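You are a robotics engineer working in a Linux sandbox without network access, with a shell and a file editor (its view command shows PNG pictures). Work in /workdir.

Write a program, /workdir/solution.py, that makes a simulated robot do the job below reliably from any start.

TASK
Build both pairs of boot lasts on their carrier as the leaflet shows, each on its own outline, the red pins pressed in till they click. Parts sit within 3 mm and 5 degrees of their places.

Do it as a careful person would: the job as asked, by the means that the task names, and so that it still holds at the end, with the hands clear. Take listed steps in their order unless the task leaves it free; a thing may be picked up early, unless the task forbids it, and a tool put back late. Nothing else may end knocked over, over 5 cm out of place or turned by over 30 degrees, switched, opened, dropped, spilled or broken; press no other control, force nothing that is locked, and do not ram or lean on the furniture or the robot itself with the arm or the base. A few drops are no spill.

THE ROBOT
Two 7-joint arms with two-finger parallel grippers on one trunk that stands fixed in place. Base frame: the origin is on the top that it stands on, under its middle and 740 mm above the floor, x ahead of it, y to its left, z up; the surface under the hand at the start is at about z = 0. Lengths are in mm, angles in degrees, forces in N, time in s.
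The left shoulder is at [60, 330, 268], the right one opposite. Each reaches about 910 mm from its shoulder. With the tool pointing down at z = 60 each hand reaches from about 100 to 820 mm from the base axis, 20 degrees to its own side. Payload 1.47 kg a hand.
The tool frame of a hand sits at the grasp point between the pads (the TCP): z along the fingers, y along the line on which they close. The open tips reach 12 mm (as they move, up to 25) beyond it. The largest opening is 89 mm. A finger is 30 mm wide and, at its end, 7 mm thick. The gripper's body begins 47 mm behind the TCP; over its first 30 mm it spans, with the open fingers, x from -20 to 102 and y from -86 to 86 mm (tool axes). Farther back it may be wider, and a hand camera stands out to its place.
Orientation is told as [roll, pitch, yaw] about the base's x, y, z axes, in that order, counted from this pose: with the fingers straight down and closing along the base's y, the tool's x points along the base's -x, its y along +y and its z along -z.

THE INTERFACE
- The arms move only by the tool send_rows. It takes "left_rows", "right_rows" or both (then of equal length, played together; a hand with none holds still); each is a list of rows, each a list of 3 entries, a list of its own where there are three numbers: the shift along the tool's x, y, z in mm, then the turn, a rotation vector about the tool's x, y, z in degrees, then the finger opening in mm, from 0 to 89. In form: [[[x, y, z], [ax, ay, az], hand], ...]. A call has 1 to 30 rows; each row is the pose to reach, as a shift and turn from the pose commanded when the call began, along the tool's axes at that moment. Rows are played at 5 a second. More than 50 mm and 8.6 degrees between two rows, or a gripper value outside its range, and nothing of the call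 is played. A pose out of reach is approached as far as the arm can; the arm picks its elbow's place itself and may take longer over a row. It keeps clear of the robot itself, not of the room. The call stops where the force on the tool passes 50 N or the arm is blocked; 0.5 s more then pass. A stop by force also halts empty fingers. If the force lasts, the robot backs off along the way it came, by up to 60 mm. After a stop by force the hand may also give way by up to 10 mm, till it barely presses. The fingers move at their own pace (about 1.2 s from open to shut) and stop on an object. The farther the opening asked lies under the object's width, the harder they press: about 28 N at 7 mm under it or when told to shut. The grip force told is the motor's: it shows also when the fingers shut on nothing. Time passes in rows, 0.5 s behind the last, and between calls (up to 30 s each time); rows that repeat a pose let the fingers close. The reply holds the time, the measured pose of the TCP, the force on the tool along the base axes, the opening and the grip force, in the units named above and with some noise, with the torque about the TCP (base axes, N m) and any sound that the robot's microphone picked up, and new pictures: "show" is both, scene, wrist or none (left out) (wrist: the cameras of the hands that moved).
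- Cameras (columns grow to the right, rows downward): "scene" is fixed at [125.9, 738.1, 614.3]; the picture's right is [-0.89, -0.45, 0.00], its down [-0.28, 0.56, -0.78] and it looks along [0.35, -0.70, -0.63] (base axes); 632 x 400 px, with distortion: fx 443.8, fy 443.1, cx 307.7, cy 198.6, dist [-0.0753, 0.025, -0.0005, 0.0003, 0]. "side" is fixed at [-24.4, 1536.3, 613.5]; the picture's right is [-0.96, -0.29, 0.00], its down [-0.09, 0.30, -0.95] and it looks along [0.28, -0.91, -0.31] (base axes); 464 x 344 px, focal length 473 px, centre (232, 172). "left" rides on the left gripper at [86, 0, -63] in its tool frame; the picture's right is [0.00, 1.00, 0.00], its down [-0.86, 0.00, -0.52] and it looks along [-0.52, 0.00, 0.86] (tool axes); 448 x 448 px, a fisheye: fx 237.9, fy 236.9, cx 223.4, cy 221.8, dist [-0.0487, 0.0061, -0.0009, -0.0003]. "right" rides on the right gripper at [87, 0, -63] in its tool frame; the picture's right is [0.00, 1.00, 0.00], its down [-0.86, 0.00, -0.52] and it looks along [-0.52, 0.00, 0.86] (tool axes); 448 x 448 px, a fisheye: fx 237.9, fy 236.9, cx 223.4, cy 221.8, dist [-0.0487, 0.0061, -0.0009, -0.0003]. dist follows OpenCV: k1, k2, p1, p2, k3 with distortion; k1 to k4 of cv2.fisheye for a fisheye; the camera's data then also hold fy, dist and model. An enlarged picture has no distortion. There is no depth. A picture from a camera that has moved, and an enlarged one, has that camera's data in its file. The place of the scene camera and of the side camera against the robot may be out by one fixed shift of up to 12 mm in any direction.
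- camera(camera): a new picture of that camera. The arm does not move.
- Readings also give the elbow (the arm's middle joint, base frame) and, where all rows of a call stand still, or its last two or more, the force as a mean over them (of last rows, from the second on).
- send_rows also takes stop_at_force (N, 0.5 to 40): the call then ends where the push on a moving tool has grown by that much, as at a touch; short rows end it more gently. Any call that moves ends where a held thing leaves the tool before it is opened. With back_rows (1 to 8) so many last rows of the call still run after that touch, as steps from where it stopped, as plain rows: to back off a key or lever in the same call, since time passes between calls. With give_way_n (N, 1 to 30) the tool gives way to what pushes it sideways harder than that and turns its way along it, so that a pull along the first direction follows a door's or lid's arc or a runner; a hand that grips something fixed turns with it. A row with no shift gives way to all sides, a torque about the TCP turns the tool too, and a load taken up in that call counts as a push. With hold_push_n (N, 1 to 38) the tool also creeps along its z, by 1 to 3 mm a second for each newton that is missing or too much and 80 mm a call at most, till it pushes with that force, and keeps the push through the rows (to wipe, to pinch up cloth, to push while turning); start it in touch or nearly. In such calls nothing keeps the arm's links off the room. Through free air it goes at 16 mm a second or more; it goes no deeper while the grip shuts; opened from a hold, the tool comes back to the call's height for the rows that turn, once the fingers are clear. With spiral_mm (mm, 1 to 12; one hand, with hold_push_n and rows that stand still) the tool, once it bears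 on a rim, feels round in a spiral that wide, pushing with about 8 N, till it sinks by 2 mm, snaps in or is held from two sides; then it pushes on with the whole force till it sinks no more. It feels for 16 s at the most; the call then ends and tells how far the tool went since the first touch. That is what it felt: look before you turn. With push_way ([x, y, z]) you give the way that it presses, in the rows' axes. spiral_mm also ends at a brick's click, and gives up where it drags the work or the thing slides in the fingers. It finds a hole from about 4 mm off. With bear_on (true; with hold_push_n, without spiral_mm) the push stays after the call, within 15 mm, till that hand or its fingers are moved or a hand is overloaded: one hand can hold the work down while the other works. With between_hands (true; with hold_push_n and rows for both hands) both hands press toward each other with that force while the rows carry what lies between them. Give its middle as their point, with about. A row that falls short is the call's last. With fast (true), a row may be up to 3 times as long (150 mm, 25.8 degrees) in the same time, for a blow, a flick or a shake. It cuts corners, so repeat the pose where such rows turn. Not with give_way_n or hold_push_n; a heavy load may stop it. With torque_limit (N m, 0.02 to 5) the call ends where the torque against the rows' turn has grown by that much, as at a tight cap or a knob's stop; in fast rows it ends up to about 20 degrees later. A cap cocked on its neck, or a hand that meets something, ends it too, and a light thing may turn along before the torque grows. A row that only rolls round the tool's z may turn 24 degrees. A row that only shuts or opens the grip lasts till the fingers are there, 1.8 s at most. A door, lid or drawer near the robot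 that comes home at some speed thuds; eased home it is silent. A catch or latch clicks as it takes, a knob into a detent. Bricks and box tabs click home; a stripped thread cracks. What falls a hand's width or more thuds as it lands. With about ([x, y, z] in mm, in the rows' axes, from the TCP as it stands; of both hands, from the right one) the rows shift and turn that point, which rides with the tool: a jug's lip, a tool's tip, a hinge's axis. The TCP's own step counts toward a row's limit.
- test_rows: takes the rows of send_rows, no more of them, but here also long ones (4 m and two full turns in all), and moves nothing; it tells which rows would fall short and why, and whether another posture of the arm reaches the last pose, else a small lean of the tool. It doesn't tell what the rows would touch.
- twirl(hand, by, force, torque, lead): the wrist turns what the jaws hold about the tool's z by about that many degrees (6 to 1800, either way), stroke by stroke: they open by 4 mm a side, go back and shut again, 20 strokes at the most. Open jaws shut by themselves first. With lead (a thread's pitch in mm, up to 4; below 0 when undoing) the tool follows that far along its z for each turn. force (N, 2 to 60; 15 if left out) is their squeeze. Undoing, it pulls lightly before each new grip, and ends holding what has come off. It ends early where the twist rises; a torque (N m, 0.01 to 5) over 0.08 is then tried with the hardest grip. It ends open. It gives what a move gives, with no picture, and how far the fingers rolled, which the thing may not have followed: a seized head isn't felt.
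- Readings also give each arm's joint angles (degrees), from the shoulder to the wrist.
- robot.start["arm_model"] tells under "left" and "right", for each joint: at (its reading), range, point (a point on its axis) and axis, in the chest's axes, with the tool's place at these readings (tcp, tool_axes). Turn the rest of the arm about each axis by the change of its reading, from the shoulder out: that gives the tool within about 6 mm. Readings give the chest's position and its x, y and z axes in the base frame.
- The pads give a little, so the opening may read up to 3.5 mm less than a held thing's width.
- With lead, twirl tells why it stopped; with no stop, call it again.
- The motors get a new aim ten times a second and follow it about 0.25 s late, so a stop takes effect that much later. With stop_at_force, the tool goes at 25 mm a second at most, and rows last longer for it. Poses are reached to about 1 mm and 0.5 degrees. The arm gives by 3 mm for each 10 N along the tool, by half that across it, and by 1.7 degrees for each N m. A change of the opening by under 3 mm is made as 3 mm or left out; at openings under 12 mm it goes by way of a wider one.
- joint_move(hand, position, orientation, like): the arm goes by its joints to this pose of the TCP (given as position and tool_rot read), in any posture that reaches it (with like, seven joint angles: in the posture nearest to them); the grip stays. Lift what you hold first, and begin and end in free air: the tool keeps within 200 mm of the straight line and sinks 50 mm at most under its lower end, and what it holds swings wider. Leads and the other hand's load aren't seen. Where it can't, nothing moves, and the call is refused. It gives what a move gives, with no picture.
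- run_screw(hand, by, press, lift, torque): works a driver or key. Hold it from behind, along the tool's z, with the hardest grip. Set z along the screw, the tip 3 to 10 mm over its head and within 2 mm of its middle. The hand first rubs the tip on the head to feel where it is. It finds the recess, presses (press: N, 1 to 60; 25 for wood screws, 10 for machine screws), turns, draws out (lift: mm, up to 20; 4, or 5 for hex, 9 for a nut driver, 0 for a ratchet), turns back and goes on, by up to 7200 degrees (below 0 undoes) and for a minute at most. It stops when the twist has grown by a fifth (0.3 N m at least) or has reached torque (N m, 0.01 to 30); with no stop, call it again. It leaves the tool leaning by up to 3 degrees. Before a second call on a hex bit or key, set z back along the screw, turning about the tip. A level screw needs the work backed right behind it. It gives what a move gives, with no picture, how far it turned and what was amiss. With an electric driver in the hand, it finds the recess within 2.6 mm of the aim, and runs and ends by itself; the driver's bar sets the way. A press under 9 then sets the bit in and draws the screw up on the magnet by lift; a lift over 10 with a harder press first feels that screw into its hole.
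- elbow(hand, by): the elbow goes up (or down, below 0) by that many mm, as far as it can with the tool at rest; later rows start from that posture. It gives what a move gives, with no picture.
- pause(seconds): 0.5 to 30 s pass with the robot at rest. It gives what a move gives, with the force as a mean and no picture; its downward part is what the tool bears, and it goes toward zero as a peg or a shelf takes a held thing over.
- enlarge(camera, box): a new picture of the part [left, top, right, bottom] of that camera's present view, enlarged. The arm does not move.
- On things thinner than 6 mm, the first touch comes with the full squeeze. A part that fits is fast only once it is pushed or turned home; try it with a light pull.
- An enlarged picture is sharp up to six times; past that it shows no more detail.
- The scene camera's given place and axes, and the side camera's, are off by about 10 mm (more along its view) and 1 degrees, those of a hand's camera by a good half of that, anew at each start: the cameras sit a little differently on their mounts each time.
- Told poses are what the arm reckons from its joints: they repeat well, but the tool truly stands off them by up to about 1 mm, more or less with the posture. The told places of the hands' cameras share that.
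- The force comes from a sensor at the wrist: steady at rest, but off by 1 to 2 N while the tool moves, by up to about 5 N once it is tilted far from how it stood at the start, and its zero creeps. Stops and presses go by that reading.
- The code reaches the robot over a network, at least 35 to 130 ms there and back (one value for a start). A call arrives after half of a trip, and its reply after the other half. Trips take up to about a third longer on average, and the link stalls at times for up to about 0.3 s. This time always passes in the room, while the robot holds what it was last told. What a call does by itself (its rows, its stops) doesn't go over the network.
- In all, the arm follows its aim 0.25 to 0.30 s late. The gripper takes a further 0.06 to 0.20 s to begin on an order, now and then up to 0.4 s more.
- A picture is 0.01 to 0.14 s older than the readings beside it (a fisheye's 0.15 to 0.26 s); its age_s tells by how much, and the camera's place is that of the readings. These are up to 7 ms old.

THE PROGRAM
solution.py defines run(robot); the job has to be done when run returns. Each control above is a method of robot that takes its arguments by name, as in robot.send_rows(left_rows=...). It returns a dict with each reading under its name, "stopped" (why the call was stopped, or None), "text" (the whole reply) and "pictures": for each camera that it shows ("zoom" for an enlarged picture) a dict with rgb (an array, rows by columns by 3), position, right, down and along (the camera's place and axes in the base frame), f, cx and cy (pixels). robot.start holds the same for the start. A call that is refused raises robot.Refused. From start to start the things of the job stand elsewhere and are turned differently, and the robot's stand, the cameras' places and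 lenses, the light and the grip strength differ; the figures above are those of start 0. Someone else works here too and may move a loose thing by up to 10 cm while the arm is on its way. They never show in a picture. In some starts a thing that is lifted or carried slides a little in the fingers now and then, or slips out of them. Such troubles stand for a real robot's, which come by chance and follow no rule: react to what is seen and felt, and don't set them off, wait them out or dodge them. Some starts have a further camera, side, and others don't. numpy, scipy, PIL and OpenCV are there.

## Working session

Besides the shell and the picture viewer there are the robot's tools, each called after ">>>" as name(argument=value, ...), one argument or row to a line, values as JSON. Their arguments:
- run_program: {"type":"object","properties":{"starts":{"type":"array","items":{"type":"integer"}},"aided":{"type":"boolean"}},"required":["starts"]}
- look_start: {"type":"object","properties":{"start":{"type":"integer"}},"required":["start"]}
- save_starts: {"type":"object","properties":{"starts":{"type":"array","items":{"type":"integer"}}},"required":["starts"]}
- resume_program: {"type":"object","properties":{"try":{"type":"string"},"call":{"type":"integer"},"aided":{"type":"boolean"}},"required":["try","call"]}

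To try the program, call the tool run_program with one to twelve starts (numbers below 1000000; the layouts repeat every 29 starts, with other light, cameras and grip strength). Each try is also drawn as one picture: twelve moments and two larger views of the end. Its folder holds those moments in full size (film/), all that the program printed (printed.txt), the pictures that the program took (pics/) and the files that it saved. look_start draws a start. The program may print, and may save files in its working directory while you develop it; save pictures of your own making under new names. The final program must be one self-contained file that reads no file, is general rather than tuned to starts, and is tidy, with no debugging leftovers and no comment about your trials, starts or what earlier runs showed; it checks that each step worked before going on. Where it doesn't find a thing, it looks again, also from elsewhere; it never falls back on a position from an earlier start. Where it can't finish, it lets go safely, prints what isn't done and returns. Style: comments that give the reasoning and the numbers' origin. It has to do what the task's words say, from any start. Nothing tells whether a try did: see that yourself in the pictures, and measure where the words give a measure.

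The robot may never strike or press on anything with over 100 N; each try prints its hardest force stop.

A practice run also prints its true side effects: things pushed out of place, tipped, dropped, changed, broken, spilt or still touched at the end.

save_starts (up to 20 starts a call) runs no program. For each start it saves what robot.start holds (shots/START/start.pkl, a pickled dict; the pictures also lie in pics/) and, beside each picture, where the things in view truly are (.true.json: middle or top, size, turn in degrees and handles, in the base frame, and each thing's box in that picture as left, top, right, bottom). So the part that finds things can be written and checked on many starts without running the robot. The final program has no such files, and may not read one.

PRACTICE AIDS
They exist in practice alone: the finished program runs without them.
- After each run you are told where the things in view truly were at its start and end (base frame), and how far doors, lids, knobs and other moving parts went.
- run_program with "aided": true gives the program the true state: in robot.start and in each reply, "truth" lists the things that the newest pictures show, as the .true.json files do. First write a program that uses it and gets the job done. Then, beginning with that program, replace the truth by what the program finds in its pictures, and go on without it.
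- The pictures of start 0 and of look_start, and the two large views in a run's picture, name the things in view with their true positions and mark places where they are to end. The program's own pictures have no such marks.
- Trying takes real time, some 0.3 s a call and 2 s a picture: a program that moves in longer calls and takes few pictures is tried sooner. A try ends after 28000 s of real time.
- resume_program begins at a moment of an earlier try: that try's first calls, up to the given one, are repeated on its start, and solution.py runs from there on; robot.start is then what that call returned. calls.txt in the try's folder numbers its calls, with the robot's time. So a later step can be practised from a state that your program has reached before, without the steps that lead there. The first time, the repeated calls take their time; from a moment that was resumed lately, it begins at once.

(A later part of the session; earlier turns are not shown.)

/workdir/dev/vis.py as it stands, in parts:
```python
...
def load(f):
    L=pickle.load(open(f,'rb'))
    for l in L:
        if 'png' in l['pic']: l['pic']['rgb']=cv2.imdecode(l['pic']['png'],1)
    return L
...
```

View /tmp/m.png

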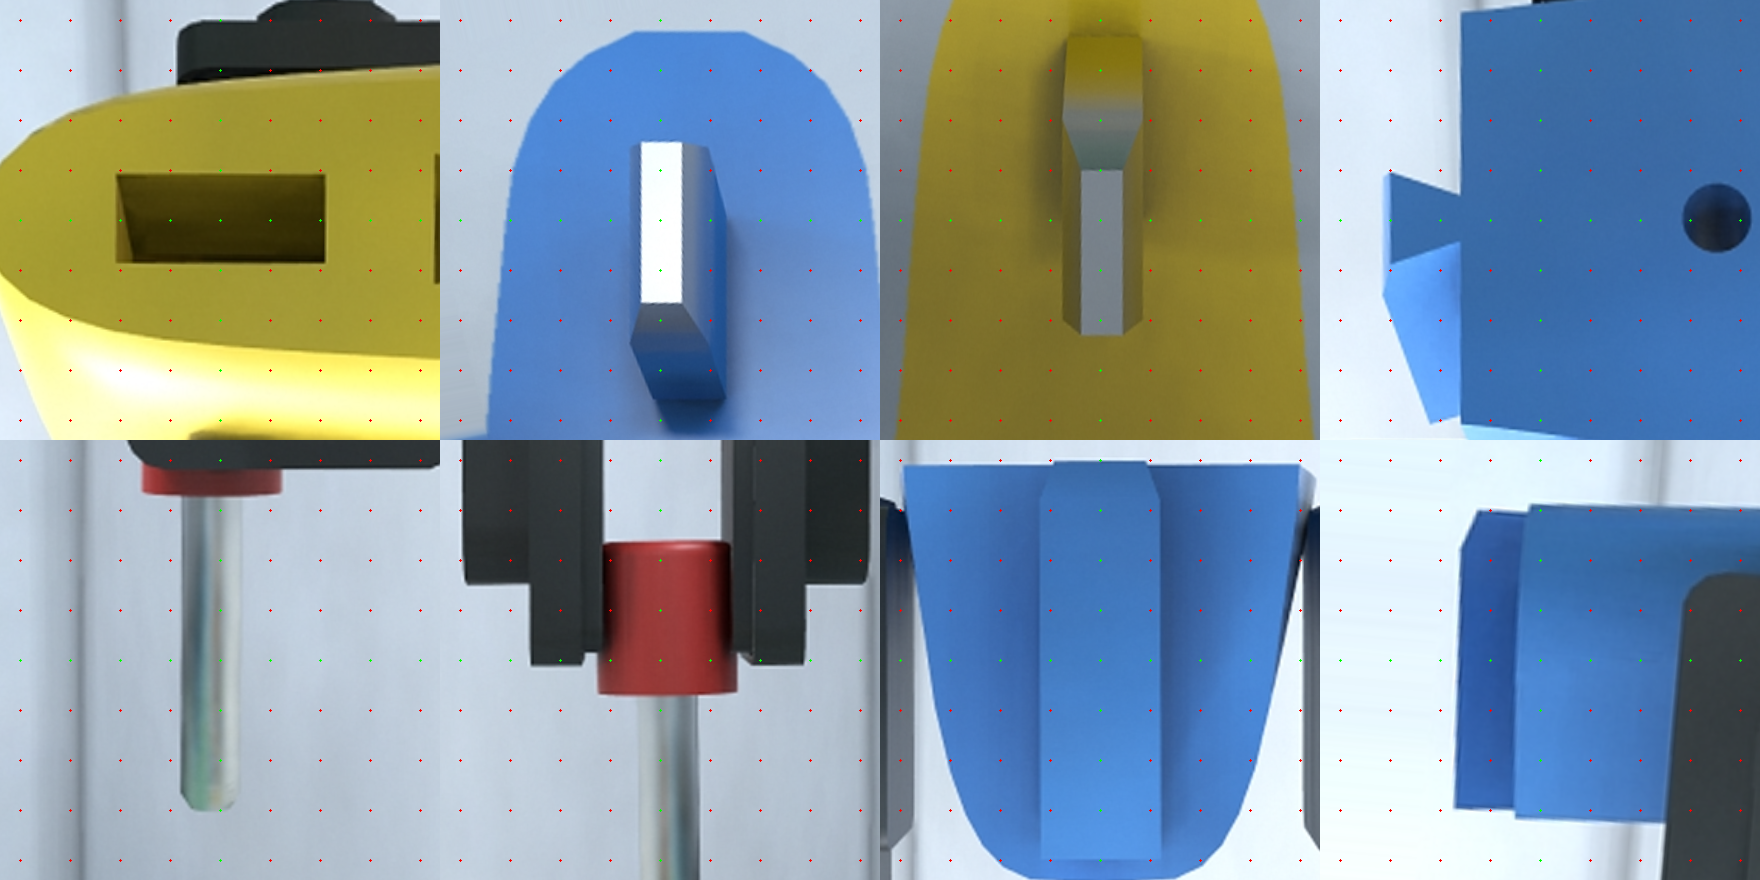

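```bash
cd /workdir; mkdir -p src; cat > src/a_shapes.py <<'EOF'
"""Builds two pairs of boot lasts on their carrier, in the leaflet's order.

Heel pieces go onto the pegs, foreparts and instep blocks slide down the heels'
dovetail slots, and the pins are pressed in till they click. The joints have only
0.4 mm of play and 1 to 2 mm of lead-in, so everything is measured by fitting 3D
edge models to enlarged pictures of the hand cameras. The held part and its seat
are seen by the same camera just before they meet, so that the errors of arm and
camera cancel. Lengths are in mm, angles in degrees, forces in N.
"""
import cv2
import numpy as np
from numpy.linalg import inv, norm
from scipy.optimize import least_squares
from scipy.spatial import ConvexHull
from scipy.spatial.transform import Rotation


# ---------------------------------------------------------------- poses (4 x 4)

def pose(shift=(0, 0, 0), turn=(0, 0, 0)):
    frame = np.eye(4)
    frame[:3, :3] = cv2.Rodrigues(np.radians(np.array(turn, float)))[0]
    frame[:3, 3] = shift
    return frame


def moved(frame, points):
    return np.asarray(points, float) @ frame[:3, :3].T + frame[:3, 3]


def turn_of(frame):
    return Rotation.from_matrix(frame[:3, :3]).as_rotvec(degrees=True)


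def heading(frame):
    """Bearing of the frame's x axis, read from its y axis so that a pitch does not upset it."""
    return np.degrees(np.arctan2(-frame[0, 1], frame[1, 1]))


def tilt(frame):
    return np.degrees(np.arccos(np.clip(frame[2, 2], -1, 1)))


def wrapped(angle):
    return (angle + 180) % 360 - 180


def unit(vectors):
    return vectors / (norm(vectors, axis=-1, keepdims=True) + 1e-12)


def at_height(frame, z):
    return pose((0, 0, z - frame[2, 3])) @ frame


def turned_about(point, turn):
    return pose(point, turn) @ pose(-np.asarray(point, float))


# ---------------------------------------------------------------- shapes
# All sizes were measured in calibrated close-ups. A last's frame has its origin on the
# sole at the heel piece's flat front, x toward the toe and z up. Its three pieces share
# that frame, so a piece is home when its pose equals that of its seat.

# Cross-sections of a right foot: x, half width, sole, top, sideways offset.
SECTIONS = {
    "yellow": np.array([
        [-54, -51.8, -48.1, -42.1, -32.4, -16.2, 0.2, 4.4, 10.4, 16.7, 24.4, 32.4, 42.9, 50.6,
         58.4, 68.6, 77.9, 85.1, 90.8, 94.4],
        [3.45, 7.74, 11.11, 14.05, 15.91, 17.35, 18.43, 18.92, 19.85, 21.09, 22.42, 24.26, 26.56,
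         26.16, 25.08, 23.41, 20.76, 17.27, 11.19, 2.22],
        [0] * 13 + [0.7, 1.3, 2.1, 3.4, 5.0, 5.0, 5.0],
        [51.0, 63.4, 70.9, 72.4, 73.33, 73.32, 73.34, 72.38, 67.86, 62.92, 55.59, 47.92, 39.59,
         37.0, 35.2, 32.5, 29.0, 25.4, 19.5, 12.6],
        [0] * 13 + [0.4, 1.6, 4.1, 6.2, 8.5, 10.3, 11.3]]),
    "blue": np.array([
        [-60, -57.6, -53.4, -46.8, -36, -18, 0.2, 4.4, 10.4, 16.7, 24.4, 32.4, 42.9, 52.7,
         62.6, 75.6, 87.4, 96.6, 103.8, 108.4],
        [3.94, 8.96, 12.51, 15.56, 16.92, 18.33, 19.79, 20.31, 21.36, 22.75, 24.12, 26.16, 28.78,
         28.4, 27.79, 27.36, 24.19, 19.85, 13.32, 3.68],
        [0] * 13 + [1.2, 2.0, 2.8, 3.3, 4.2, 4.9, 4.9],
        [51.3, 64.6, 71.0, 72.4, 73.15, 73.43, 73.07, 72.26, 67.99, 63.05, 55.66, 47.54, 39.58,
         37.5, 36.0, 33.6, 30.2, 26.8, 20.7, 12.9],
        [0] * 13 + [0.7, 2.2, 4.3, 6.5, 8.6, 9.7, 11.0]])}
# Printed outline of a right foot: x, left edge, right edge.
OUTLINES = {
    "yellow": np.array([
        [-54.2, -51.4, -47, -41.1, -33.8, -21, 2.9, 25, 40.1, 52.7, 64.3, 77.7, 85.2, 89.8, 93.9],
        [5.5, 11, 15.1, 17.6, 19.3, 20.6, 22.4, 25.5, 27.4, 28.8, 30.8, 29.8, 27.5, 24, 16.6],
        [-5.5, -11, -15.1, -17.6, -19.3, -20.6, -22.4, -25.5, -27.4, -27.1, -24.8, -17.3, -10.9,
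         -4.8, 5.5]]),
    "blue": np.array([
        [-60.2, -57.2, -52.6, -45.9, -39.7, -24.7, 1.8, 33.7, 44.7, 61.5, 79.2, 92, 99.5, 104.4,
         107.8],
        [5.9, 12, 16.4, 19.2, 20.1, 21.5, 23.8, 28.6, 29.6, 31.5, 34.1, 32.3, 29.2, 24.4, 17.2],
        [-5.9, -12, -16.4, -19.2, -20.1, -21.5, -23.8, -28.6, -29.5, -28.3, -25, -17.8, -11.3,
         -4.1, 4.8]])}
SLOT_BACK, SLOT_WIDE, SLOT_MOUTH = -8.46, 6.48, 4.24        # x, half widths
TENON_BACK, TENON_WIDE, TENON_NECK, TENON_TOP = -7.97, 6.03, 3.73, 69.8
JOINT_GAP = 0.4                                             # x of the faces that meet the heel
DECK_Z, DECK_END = 30.0, 42.95                              # flat on which the instep block rests
LEDGE_Z, LEDGE_START, INSTEP_END = 47.8, 16.57, 42.69       # flat on which the pin's head rests
HOLE_X, HOLE_RADIUS = 26.0, 3.4
PEG_X, PEG_TOP, RING_Z = -30.0, 16.0, 74.36                 # the heel's ring is over its socket
PIN_SHAFT, PIN_LENGTH = 32.0, 47.0
TRAY_Z, CARRIER_Z = 5.0, 12.0                               # their floors, over the table


def segment(a, b, pieces):
    return np.linspace(np.array(a, float), np.array(b, float), pieces + 1)


def circle(x, z, radius, pieces=20):
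    """A polygon whose sides touch the circle at their middles."""
    angle = np.linspace(0, 2 * np.pi, pieces + 1)
    radius = radius / np.cos(np.pi / pieces)
    return np.c_[x + radius * np.cos(angle), radius * np.sin(angle), np.full_like(angle, z)]


def evenly(curve, pieces):
    run = np.r_[0, np.cumsum(norm(np.diff(curve, axis=0), axis=1))]
    marks = np.linspace(0, run[-1], pieces + 1)
    return np.column_stack([np.interp(marks, run, column) for column in curve.T])


class Shape:
    """Sharp edges, a smooth skin (a grid of points) and a test for being inside."""

    def set_edges(self, curves):
        self.edge_points = np.vstack([(c[1:] + c[:-1]) / 2 for c in curves])
        self.edge_ways = unit(np.vstack([np.diff(c, axis=0) for c in curves]))

    def set_skin(self, grid):
        self.skin = grid.reshape(-1, 3)
        self.normals = unit(np.cross(np.gradient(grid, axis=1),
                                     np.gradient(grid, axis=0))).reshape(-1, 3)
        index = np.arange(len(self.skin)).reshape(grid.shape[:2])
        self.links = np.array([np.r_[index[:-1].ravel(), index[:, :-1].ravel()],
                               np.r_[index[1:].ravel(), index[:, 1:].ravel()]])
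        sparse = grid[::2, ::2].reshape(-1, 3)
        self.set_cloud(np.vstack([sparse[self.uncut(sparse, 0)], self.edge_points]))

    def set_cloud(self, points):
        self.cloud = points
        self.corners = self.painted = points[ConvexHull(points).vertices]
        self.centre = (points.min(0) + points.max(0)) / 2
        self.radius = norm(points - self.centre, axis=1).max()

    def uncut(self, points, inset):
        return np.ones(points.shape[:-1], bool)

    def seen(self, points, eye):
        steps = np.r_[np.arange(0.5, 10, 0.7), np.arange(10, 80, 3.0)]
        rays = points[:, None] + unit(eye - points)[:, None] * steps[:, None]
        return ~self.solid(rays, 0.15).any(1)

    def contour(self, eye):
        """Points and directions of the sharp edges and the silhouette in view of the eye."""
        facing = ((eye - self.skin) * self.normals).sum(1)
        a, b = self.links[:, facing[self.links[0]] * facing[self.links[1]] < 0]
        share = (facing[a] / (facing[a] - facing[b]))[:, None]
        rim = self.skin[a] + (self.skin[b] - self.skin[a]) * share
        normals = self.normals[a] + (self.normals[b] - self.normals[a]) * share
        smooth = self.uncut(rim, 0.3) & self.seen(rim + 0.3 * normals, eye)
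        sharp = self.seen(self.edge_points, eye)
        return (np.vstack([self.edge_points[sharp], rim[smooth]]),
                np.vstack([self.edge_ways[sharp], unit(np.cross(normals, eye - rim))[smooth]]))


class Piece(Shape):
    """A heel piece, forepart or instep block: a stretch of the last, cut by planes."""

    def __init__(self, kind, colour, foot=""):
        self.kind, self.colour = kind, colour
        self.name = " ".join(filter(None, (colour, foot, kind)))
        self.table = SECTIONS[colour] * np.c_[[1, 1, 1, 1, -1 if foot == "left" else 1]]
        if kind == "heel piece":
            self.span, rows, curves = (self.table[0, 0], 0), 40, self.heel_edges()
        elif kind == "forepart":
            self.span, rows, curves = (JOINT_GAP, self.table[0, -1]), 60, self.forepart_edges()
        else:
            self.span, rows, curves = (JOINT_GAP, INSTEP_END), 25, self.instep_edges()
        self.set_edges(curves)
        x = np.linspace(self.span[0] + 0.01, self.span[1] - 0.01, rows)[:, None]
        angle = np.linspace(-np.pi / 2, 1.5 * np.pi, 81)
        level = np.sin(angle) / np.cbrt(abs(np.sin(angle)) ** 3 + abs(np.cos(angle)) ** 3)
        half, sole, top, offset = self.section(x)
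        y = offset + np.sign(np.cos(angle)) * half * self.profile(level)
        self.set_skin(np.dstack(np.broadcast_arrays(x, y, sole + (top - sole) * (1 + level) / 2)))

    def section(self, x):
        return [np.interp(x, self.table[0], row) for row in self.table[1:]]

    @staticmethod
    def profile(level):
        """Relative width from sole (-1) to top (1): a superellipse that narrows upward."""
        level = np.clip(level, -1, 1)
        power = np.where(level > 0, 4.31, 8.02)
        return ((1 - abs(level) ** power) ** (1 / power)
                * (1 - 0.222 * level - 0.17 * np.minimum(level, 0) ** 2))

    def half_width(self, x, z):
        half, sole, top, _ = self.section(x)
        return half * self.profile(2 * (z - sole) / (top - sole) - 1)

    def flank(self, x, z):
        return np.stack(np.broadcast_arrays(x, self.half_width(x, z), z), -1)

    def roof(self, x, y):
        half, sole, top, _ = self.section(x)
        level = np.cos(np.linspace(0, 1.2, 200))
        return sole + (top - sole) * (1 + np.interp(y, half * self.profile(level), level)) / 2

    def upright_cut(self, x, low, high, pieces):
        z = low + (high - low) * (1 - np.cos(np.linspace(0, np.pi, 200))) / 2
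        return evenly(self.flank(x, z), pieces)

    def level_cut(self, start, end, z, pieces):
        x = start + (end - start) * np.sin(np.linspace(0, np.pi / 2, 200))
        return evenly(self.flank(x, z), pieces)

    @staticmethod
    def mirrored(curves):
        return curves + [curve * (1, -1, 1) for curve in curves]

    def tenon_edges(self, low, high):
        neck, back = (JOINT_GAP, TENON_NECK), (TENON_BACK, TENON_WIDE)
        return [segment((*neck, high), (*back, high), 5),
                segment((TENON_BACK, 0, high), (*back, high), 4),
                segment((*back, low + 4), (*back, high), 12),       # the lowest 4 mm taper
                segment((*neck, low + 4), (*neck, high), 12),
                segment((*neck, DECK_Z), self.flank(JOINT_GAP, DECK_Z), 8)]

    def heel_edges(self):
        mouth = (0, SLOT_MOUTH, self.roof(0, SLOT_MOUTH))
        back = (SLOT_BACK, SLOT_WIDE, self.roof(SLOT_BACK, SLOT_WIDE))
        return [circle(PEG_X, RING_Z, 5.95), circle(PEG_X, RING_Z, 3.9)] + self.mirrored([
            self.upright_cut(0, 0.01, mouth[2], 42),
            segment((0, SLOT_MOUTH, 0), self.flank(0, 0.01), 3),
            segment((SLOT_BACK, 0, 0), (SLOT_BACK, SLOT_MOUTH, 0), 3),
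            segment((0, SLOT_MOUTH, 0), mouth, 25),
            segment(mouth, back, 5),
            segment(back, (SLOT_BACK, 0, self.roof(SLOT_BACK, 0)), 4)])

    def forepart_edges(self):
        return [circle(HOLE_X, DECK_Z, HOLE_RADIUS)] + self.mirrored([
            self.upright_cut(JOINT_GAP, 0, DECK_Z, 20),
            self.level_cut(JOINT_GAP, DECK_END, DECK_Z, 20),
            self.upright_cut(DECK_END, DECK_Z, self.roof(DECK_END, 0), 14),
            *self.tenon_edges(0, DECK_Z)])

    def instep_edges(self):
        ledge_end = np.interp(-LEDGE_Z, -self.table[3, 7:], self.table[0, 7:])
        return [circle(HOLE_X, LEDGE_Z, HOLE_RADIUS),
                circle(HOLE_X, DECK_Z, HOLE_RADIUS)] + self.mirrored([
            self.upright_cut(JOINT_GAP, DECK_Z, self.roof(JOINT_GAP, 0), 25),
            self.level_cut(JOINT_GAP, INSTEP_END, DECK_Z, 20),
            self.upright_cut(INSTEP_END, DECK_Z, self.roof(INSTEP_END, 0), 14),
            self.upright_cut(LEDGE_START, LEDGE_Z, self.roof(LEDGE_START, 0), 14),
            self.level_cut(LEDGE_START, ledge_end, LEDGE_Z, 16),
            segment((INSTEP_END, 0, DECK_Z), self.flank(INSTEP_END, DECK_Z), 10),
            segment((LEDGE_START, 0, LEDGE_Z), self.flank(LEDGE_START, LEDGE_Z), 8),
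            *self.tenon_edges(DECK_Z, TENON_TOP)])

    def uncut(self, points, inset):
        x, y, z = np.moveaxis(points, -1, 0)
        within = (x > self.span[0] + inset) & (x < self.span[1] - inset)
        if self.kind == "heel piece":
            slot = SLOT_MOUTH + (SLOT_WIDE - SLOT_MOUTH) * x / SLOT_BACK
            return within & ((x < SLOT_BACK - inset) | (abs(y) > slot + inset))
        if self.kind == "forepart":
            return within & ((x > DECK_END + inset) | (z < DECK_Z - inset))
        return within & (z > DECK_Z + inset) & ((x < LEDGE_START - inset) | (z < LEDGE_Z - inset))

    def solid(self, points, inset):
        x, y, z = np.moveaxis(points, -1, 0)
        half, sole, top, offset = self.section(x)
        level = (2 * z - sole - top) / (top - sole - 4 * inset)
        inside = (self.uncut(points, inset) & (abs(level) < 1)
                  & (abs(y - offset) < half * self.profile(level) - 2 * inset))
        if self.kind != "heel piece":
            low, high = (1, DECK_Z) if self.kind == "forepart" else (DECK_Z + 1, TENON_TOP)
            tenon = np.interp(x, (TENON_BACK, JOINT_GAP), (TENON_WIDE, TENON_NECK))
            inside |= ((x > TENON_BACK + inset) & (x < 1) & (abs(y) < tenon - inset)
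                       & (z > low) & (z < high - inset))
        return inside


class Pin(Shape):
    """A 6 mm steel shaft under a 14 mm red head; the origin is at the tip, z toward the head."""
    kind, colour, name = "pin", "red", "red pin"

    def __init__(self):
        self.set_edges([circle(0, PIN_SHAFT, 7, 36), circle(0, 2, 3, 12), circle(0, 0, 1.8, 8)])
        bend = np.linspace(0.2, np.pi / 2, 5)                # the head's top is rounded by 1.2 mm
        self.z = np.r_[np.linspace(2, 31.9, 15), np.linspace(32, 45.8, 12),
                       45.8 + 1.2 * np.sin(bend), 47.01]
        self.r = np.r_[[3] * 15, [7] * 12, 5.8 + 1.2 * np.cos(bend), 5]
        angle = -np.linspace(0, 2 * np.pi, 37)[::-1]
        self.set_skin(np.dstack(np.broadcast_arrays(
            np.outer(self.r, np.cos(angle)), np.outer(self.r, np.sin(angle)), self.z[:, None])))
        self.painted = self.cloud[self.cloud[:, 2] >= PIN_SHAFT]
        self.centre[:2] = 0

    def solid(self, points, inset):
        x, y, z = np.moveaxis(points, -1, 0)
        return ((z > 1) & (z < PIN_LENGTH - inset)
                & (np.hypot(x, y) < np.interp(z, self.z, self.r) - inset))


class Carrier(Shape):
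    """The 330 x 210 plate; the origin is in the middle of its top, y toward the toes."""
    kind, colour, name = "carrier", None, "carrier"
    FEET = (("yellow", "left"), ("yellow", "right"), ("blue", "left"), ("blue", "right"))

    def __init__(self):
        self.seats = [pose((x, -16, 0), (0, 0, 90)) for x in (-120, -40, 40, 120)]
        self.outlines = []
        for seat, (colour, foot) in zip(self.seats, self.FEET):
            x, one, other = OUTLINES[colour]
            ring = np.c_[np.r_[x, x[::-1], x[0]], np.r_[one, other[::-1], one[0]], np.zeros(31)]
            self.outlines.append((colour, moved(seat, ring * (1, -1 if foot == "left" else 1, 1))))
        self.border = np.array([(-1, -1, 0), (1, -1, 0), (1, 1, 0), (-1, 1, 0), (-1, -1, 0)]
                               ) * (164.4, 104.4, 0)
        self.set_edges([segment(a, b, int(norm(b - a) / 8) + 1)
                        for ring in [self.border] + [ring for _, ring in self.outlines]
                        for a, b in zip(ring, ring[1:])])
        peg = np.mgrid[-10:11:5, -4:5:4, 0:17:4].reshape(3, -1).T + (PEG_X, 0, 0)
        plate = np.mgrid[-165:166:5, -105:106:5, -6:1:6].reshape(3, -1).T
        self.set_cloud(np.vstack([plate] + [moved(seat, peg) for seat in self.seats]))
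        self.centre = np.zeros(3)

    def solid(self, points, inset):
        x, y, z = np.moveaxis(points, -1, 0)
        pegs = (abs(x % 80 - 40) < 4) & (abs(y + 46) < 10) & (z < PEG_TOP)
        return (abs(x) < 164) & (abs(y) < 104) & (pegs | (z < -2))

    def contour(self, eye):
        seen = self.seen(self.edge_points, eye)
        return self.edge_points[seen], self.edge_ways[seen]


class Thing:
    """A shape at a pose in the base frame."""

    def __init__(self, shape, frame):
        self.shape, self.frame = shape, frame

    @property
    def centre(self):
        return moved(self.frame, self.shape.centre)

    @property
    def cloud(self):
        return moved(self.frame, self.shape.cloud)

    def hides(self, points, eye, margin):
        """Which of the points lie behind this thing, grown by the margin."""
        hidden = np.zeros(len(points), bool)
        ways = unit(eye - points)
        along = np.maximum(((self.centre - points) * ways).sum(1), 0)
        reach = min(self.shape.radius, 60)
        near = norm(points + ways * along[:, None] - self.centre, axis=1) < self.shape.radius + 5
        if near.any():
            first = 0 if self.shape.kind == "carrier" else np.maximum(along[near, None] - reach, 0)
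            steps = first + np.arange(0, 2 * reach, 3.0)[None]
            rays = points[near, None] + ways[near, None] * steps[..., None]
            hidden[near] = self.shape.solid(moved(inv(self.frame), rays), -margin).any(1)
        return hidden


def fingertip(opening):
    """How far the tips reach beyond the TCP: they swing on links 55 mm long."""
    return 25.5 - 55 + np.sqrt(55 ** 2 - (opening / 2 - 8.9) ** 2)


def hand_boxes(opening):
    """The hand as boxes (low corner, high corner) in the tool frame."""
    y, tip = opening / 2, fingertip(opening)
    finger = np.array([[(-15, y, tip - 38), (15, y + 7, tip)],                  # pad
                       [(-8, y + 7, tip - 45), (8, y + 14, tip - 8)],           # its backing
                       [(-14, y + 3, tip - 60), (14, y + 19, tip - 38)],        # knuckle
                       [(-7, y + 19, tip - 75), (7, y + 36, tip - 52)],         # outer link
                       [(-7, y + 36, tip - 95), (7, y + 54, tip - 64)]])
    rest = np.array([[(-22, -56, -77), (22, 56, -47)],                          # palm
                     [(-40, -60, -250), (40, 60, -77)],                         # body
                     [(-58, -16, -125), (-30, 16, -76)],                        # box on its back
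                     [(72, -16, -103), (116, 16, -62)]])                        # camera
    return np.concatenate([finger, np.sort(finger * (1, -1, 1), axis=1), rest])


EOF
cat > src/b_vision.py <<'EOF'
# ---------------------------------------------------------------- pictures

HUES = {"yellow": (26, 9), "blue": (108, 11), "red": (0, 7)}    # middle, spread (OpenCV's 0..180)


class View:
    """A hand camera's picture, with the poses of camera and tool when it was taken."""

    def __init__(self, picture, tool, mount, opening):
        self.rgb = np.ascontiguousarray(picture["rgb"], np.uint8)
        self.tool, self.frame, self.opening = tool, tool @ mount, opening
        self.eye = self.frame[:3, 3]
        self.focal = np.array([picture["f"], picture.get("fy", picture["f"])])
        self.middle = np.array([picture["cx"], picture["cy"]]) - 0.5    # to pixel indices
        self.fisheye = np.array(picture["dist"]) if picture.get("model") == "fisheye" else None
        self.size = np.array(self.rgb.shape[1::-1])
        self.hsv = cv2.cvtColor(cv2.GaussianBlur(self.rgb, (0, 0), 0.8), cv2.COLOR_RGB2HSV)
        self.blurs, self.masks = {}, {}

    def project(self, points):
        local = (np.asarray(points) - self.eye) @ self.frame[:3, :3]
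        if self.fisheye is None:
            return self.middle + self.focal * local[..., :2] / np.maximum(local[..., 2:], 1)
        angle = np.arctan2(norm(local[..., :2], axis=-1), local[..., 2])
        bent = angle * np.polyval(np.r_[self.fisheye[::-1], 1], np.minimum(angle, 1.4) ** 2)
        return self.middle + self.focal * unit(local[..., :2]) * bent[..., None]

    def on_level(self, pixel, z):
        """The point at height z that shows at this pixel (far off if the ray does not fall)."""
        flat = (np.asarray(pixel, float) - self.middle) / self.focal
        if self.fisheye is not None:
            flat = cv2.fisheye.undistortPoints(flat[None, None], np.eye(3), self.fisheye)[0, 0]
        ray = self.frame[:3, :3] @ np.r_[flat, 1]
        return self.eye + ray * (z - self.eye[2]) / min(ray[2], -1e-3)

    def scale(self, point):
        """Pixels per mm at that point."""
        return self.focal[0] / max((point - self.eye) @ self.frame[:3, 2], 1)

    def contains(self, pixels):
        return ((pixels > 2) & (pixels < self.size - 3)).all(-1)

    def mask(self, colour):
        if colour not in self.masks:
            middle, spread = HUES[colour]
            hue, saturation, value = np.moveaxis(self.hsv.astype(int), -1, 0)
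            self.masks[colour] = ((abs((hue - middle + 90) % 180 - 90) <= spread)
                                  & (saturation > 85) & (value > 30)
                                  & (saturation * value > 255 * 20)).astype(np.uint8)
        return self.masks[colour]

    def blurred(self, sigma):
        sigma = round(sigma * 2) / 2 + 0.2
        if sigma not in self.blurs:
            self.blurs[sigma] = cv2.GaussianBlur(self.rgb.astype(np.float32), (0, 0), sigma)
        return self.blurs[sigma]

    def shows(self, points, others, margin=0.5):
        """Which points are in the picture and hidden neither by the hand nor by other things."""
        clear = self.contains(self.project(points))
        to_tool = inv(self.tool)
        eye = moved(to_tool, self.eye)
        rays = moved(to_tool, points) - eye + 1e-9
        for low, high in hand_boxes(self.opening)[:-1]:
            a, b = (low - 0.7 - eye) / rays, (high + 0.7 - eye) / rays
            enter, leave = np.minimum(a, b).max(1), np.maximum(a, b).min(1)
            clear &= ~((enter < leave) & (enter < 1) & (leave > 0))
        for other in others:
            clear[clear] = ~other.hides(points[clear], self.eye, margin)
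        return clear

    def patch(self, points, convex=True):
        """Mask of the area that these points span."""
        ring = np.clip(self.project(points), -5000, 5000).round().astype(np.int32)
        return cv2.fillPoly(np.zeros(self.rgb.shape[:2], np.uint8),
                            [cv2.convexHull(ring) if convex else ring], 1)

    def nearest_edges(self, pixels, normals, reach, colour):
        """Offset along each normal to the likeliest edge within reach, and a weight for it."""
        step = max(0.5, reach / 8)
        offsets = np.arange(-reach - 2 * step, reach + 2.1 * step, step)
        line = pixels[:, None] + offsets[:, None] * normals[:, None]
        aside = 2 * step * normals[:, None, ::-1] * (-1, 1)
        image = self.blurred(step)
        profile = sum(sample(image, line + k * aside) for k in (-1, 0, 1)) / 3
        slope = norm(profile[:, 2:] - profile[:, :-2], axis=2)
        before, here, after = slope[:, :-2], slope[:, 1:-1], slope[:, 2:]
        offsets = offsets[2:-2]
        merit = np.sqrt(here) * ((here >= before) & (here > after) & (here > 2.5))
        if colour:      # a part's edge has the part's colour on at least one side
            mask = self.mask(colour)
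            merit *= (sample(mask, line[:, 2:-2] + (2 + step) * normals[:, None])
                      | sample(mask, line[:, 2:-2] - (2 + step) * normals[:, None]))
        merit *= np.exp(-(offsets / reach) ** 2)
        best = np.arange(len(pixels)), merit.argmax(1)
        a, b, c = before[best], here[best], after[best]
        found = merit[best] > 0
        offset = offsets[best[1]] + step / 2 * (a - c) / np.minimum(a - 2 * b + c, -1e-6)
        return np.where(found, offset, 0), found * np.clip((b - 2) / 6, 0, 1)


def sample(image, pixels):
    return cv2.remap(image, np.clip(pixels, -9, 9999).astype(np.float32), None, cv2.INTER_LINEAR)


def visible_edges(view, shape, frame, others):
    points, ways = shape.contour(moved(inv(frame), view.eye))
    # The print right beside a part is easily mistaken for that part's own edge.
    clear = view.shows(moved(frame, points), others, 2.5 if shape.kind == "carrier" else 0.5)
    return points[clear], ways[clear]


def fit(view, shape, guess, spread, search, others=()):
    """Draws the shape's edges onto the picture's, from `search` mm off (Gauss-Newton).

    spread: how far the guess may be out, along and about the base axes.
    Returns the pose and the share of the edges in view that were then found in place.
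    """
    frame = guess
    scale = view.scale(moved(frame, shape.centre))
    if shape.kind == "carrier":
        scale = view.scale(view.on_level(view.size / 2, CARRIER_Z))
    colour = None if shape.kind == "pin" else shape.colour
    stiffness = 1 / np.array(spread, float) ** 2
    finest = max(2.5, 0.6 * scale)
    reaches = np.r_[np.geomspace(max(search * scale, finest), finest, 9), finest, finest]
    for count, reach in enumerate(reaches):
        if count % 4 == 0:
            points, ways = visible_edges(view, shape, frame, others)
            if len(points) < 25:
                return guess, 0.0
        world, centre = moved(frame, points), moved(frame, shape.centre)
        pixels = view.project(world)
        normals = unit(view.project(moved(frame, points + 0.01 * ways)) - pixels)[:, ::-1] * (1, -1)
        offset, strength = view.nearest_edges(pixels, normals, reach, colour)
        slide = np.column_stack([((view.project(world + 0.01 * axis) - pixels) * normals).sum(1)
                                 for axis in np.eye(3)]) / 0.01
        jacobian = np.c_[slide, np.radians(np.cross(world - centre, slide))]
        # Neighbouring points err together, so all of them count as some 50 readings.
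        weight = strength / (1 + (3 * offset / reach) ** 2) * 50 / len(points) / (reach / 5) ** 2
        astray = np.r_[centre - moved(guess, shape.centre), turn_of(frame @ inv(guess))]
        step = np.linalg.solve(jacobian.T @ (jacobian * weight[:, None]) + np.diag(stiffness),
                               jacobian.T @ (offset * weight) - stiffness * astray)
        frame = pose(step[:3]) @ turned_about(centre, step[3:]) @ frame
    return frame, float(np.mean((strength > 0.15) & (abs(offset) < 0.55 * finest)))


def find_carrier(view, shape):
    """Rough pose of the carrier, by matching its print to a plan of the table, or None."""
    cell, half = 4, 50
    x, y = np.meshgrid(np.arange(-100, 900, cell), np.arange(-800, 800, cell))
    pixels = view.project(np.dstack([x, y, np.full(x.shape, CARRIER_Z)]))
    plan = sample(np.dstack([view.mask("yellow"), view.mask("blue"),
                             view.hsv[..., 1] > 60]).astype(np.float32), pixels)
    best, best_score = None, 0.45
    for yaw in range(0, 360, 4):
        turn = pose(turn=(0, 0, yaw))
        layers = {name: np.zeros((2 * half + 1,) * 2, np.float32)
                  for name in ("yellow", "blue", "plate")}
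        for name, ring in shape.outlines + [("plate", shape.border)]:
            corners = (moved(turn, ring)[:, :2] / cell + half).round().astype(np.int32)
            cv2.fillPoly(layers[name], [corners], 1)
        printed = layers["yellow"] + layers["blue"]
        template = np.dstack([layers["yellow"], layers["blue"], (printed - layers["plate"]) / 2])
        _, score, _, (column, row) = cv2.minMaxLoc(cv2.matchTemplate(plan, template, cv2.TM_CCORR))
        if score / printed.sum() > best_score:
            best_score = score / printed.sum()
            best = pose((x[0, column + half], y[row + half, 0], CARRIER_Z)) @ turn
    return best


def calibrated(mount, sightings, shape):
    """The camera's true mount and the carrier's pose, from (tool pose, carrier in camera) pairs."""
    first = sightings[0][0] @ mount @ sightings[0][1]
    level = pose((*first[:2, 3], CARRIER_Z), (0, 0, heading(first)))
    marks = shape.edge_points[::12]

    def unpack(v):
        return mount @ pose(v[:3], v[3:6]), level @ pose(v[6:9], v[9:])

    def misfit(v):
        camera, carrier = unpack(v)
        rays = [unit(moved(inv(tool @ camera) @ carrier, marks)) - unit(moved(seen, marks))
                for tool, seen in sightings]
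        # Rays count in units of 3 mrad; the carrier lies flat on the table.
        return np.r_[np.ravel(rays) / 0.003, v / (8, 8, 8, 1, 1, 1, 50, 50, 0.5, 0.2, 0.2, 10)]

    result = least_squares(misfit, np.zeros(12))
    return *unpack(result.x), np.sqrt(np.mean(result.fun[:-12] ** 2))


EOF
python3 - <<'EOF'
import pickle,numpy as np,json,glob
P=pickle.load(open('/workdir/data/fit2.pkl','rb')); print(P['prof'])
print({tuple(t['foot_top_z']) for f in glob.glob('/workdir/shots/*/pics/000_scene.true.json') for t in json.load(open(f))['things'] if 'carrier' in t['name'] or 'pin' in t['name']})
exec(open('/workdir/src/a_shapes.py').read())
np.set_printoptions(suppress=True,precision=2)
# resting poses: local minima of the height of the centre of mass, with their basins
n=4000; k=np.arange(n)+.5; ph=np.arccos(1-2*k/n); th=np.pi*(1+5**.5)*k; U=np.c_[np.sin(ph)*np.cos(th),np.sin(ph)*np.sin(th),np.cos(ph)]
from scipy.spatial import cKDTree
nb=cKDTree(U).query(U,25)[1]
for sh in [Piece(k,c,f) for k,f in(('heel piece',''),('instep block',''),('forepart','right')) for c in('yellow','blue')]:
    G=np.mgrid[-61:110:1.,-35:35.1:1,0.5:75:1].reshape(3,-1).T; com=G[sh.solid(G,0)].mean(0)
    H=-((sh.corners-com)@U.T).min(0); nx=nb[np.arange(n),H[nb].argmin(1)]
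    for _ in range(8): nx=nx[nx]
    print(sh.name,com,[(U[i].round(2).tolist(),round(H[i],1),round(c/n,2)) for i,c in sorted(zip(*np.unique(nx,return_counts=True)),key=lambda a:-a[1]) if c>n*.015].__repr__().replace('np.float64',''))
p=Pin(); print(p.normals[37*20], p.skin[37*20])
EOF
```

```text
[ 4.31112098e+00  8.01672036e+00 -2.22526856e-01 -2.23827019e-03
 -1.73678138e-01]
{(5.0, 52.0), (0.0, 28.0)}
yellow heel piece [-25.38   0.    33.63] [([0.08, -0.99, -0.08], (16.8), (0.37)), ([0.1, 0.99, -0.08], (16.7), (0.37)), ([-1.0, 0.03, -0.0], (26.0), (0.16)), ([0.01, -0.02, 1.0], (33.9), (0.06)), ([1.0, 0.01, -0.01], (28.8), (0.02)), ([-0.01, 0.02, -1.0], (40.8), (0.02))]
blue heel piece [-28.27   0.    33.65] [([0.1, 0.99, -0.08], (17.8), (0.37)), ([0.08, -0.99, -0.08], (17.8), (0.37)), ([-1.0, 0.03, -0.0], (28.9), (0.15)), ([0.01, -0.02, 1.0], (33.9), (0.07)), ([-0.01, 0.02, -1.0], (40.8), (0.02)), ([1.0, 0.01, -0.01], (31.9), (0.02))]
yellow instep block [15.76  0.   43.92] [([-0.65, 0.04, -0.75], (15.1), (0.33)), ([0.01, -0.02, 1.0], (14.4), (0.28)), ([0.04, -0.97, -0.22], (19.1), (0.12)), ([0.11, 0.98, -0.15], (19.4), (0.09)), ([0.71, 0.7, -0.09], (23.3), (0.05)), ([1.0, 0.01, -0.01], (24.0), (0.05)), ([0.85, -0.53, -0.01], (23.5), (0.03)), ([-0.12, -0.92, -0.38], (19.3), (0.02)), ([-0.06, 0.95, -0.3], (19.4), (0.02))]
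blue instep block [15.84  0.   43.9 ] [([-0.67, -0.05, -0.74], (15.2), (0.35)), ([0.01, -0.02, 1.0], (14.4), (0.29)), ([0.08, 0.98, -0.2], (20.5), (0.09)), ([0.04, -0.97, -0.22], (20.5), (0.09)), ([0.88, 0.47, 0.01], (23.9), (0.05)), ([0.85, -0.53, -0.01], (23.8), (0.05)), ([1.0, 0.01, -0.01], (24.1), (0.05)), ([-0.08, -0.93, -0.35], (20.6), (0.02))]
yellow right forepart [42.46  1.52 15.87] [([-0.08, -0.01, 1.0], (15.9), (0.35)), ([0.07, -0.96, -0.27], (25.0), (0.19)), ([-0.14, 0.94, -0.32], (27.8), (0.18)), ([-0.28, -0.0, -0.96], (23.2), (0.15)), ([0.17, 0.02, -0.99], (23.4), (0.12))]
blue right forepart [49.16  1.99 16.27] [([-0.16, 0.01, -0.99], (22.1), (0.48)), ([-0.08, -0.01, 1.0], (16.1), (0.35)), ([0.05, -0.94, -0.34], (27.1), (0.16))]
[ 1.    0.09 -0.  ] [ 7.    0.   38.27]
```

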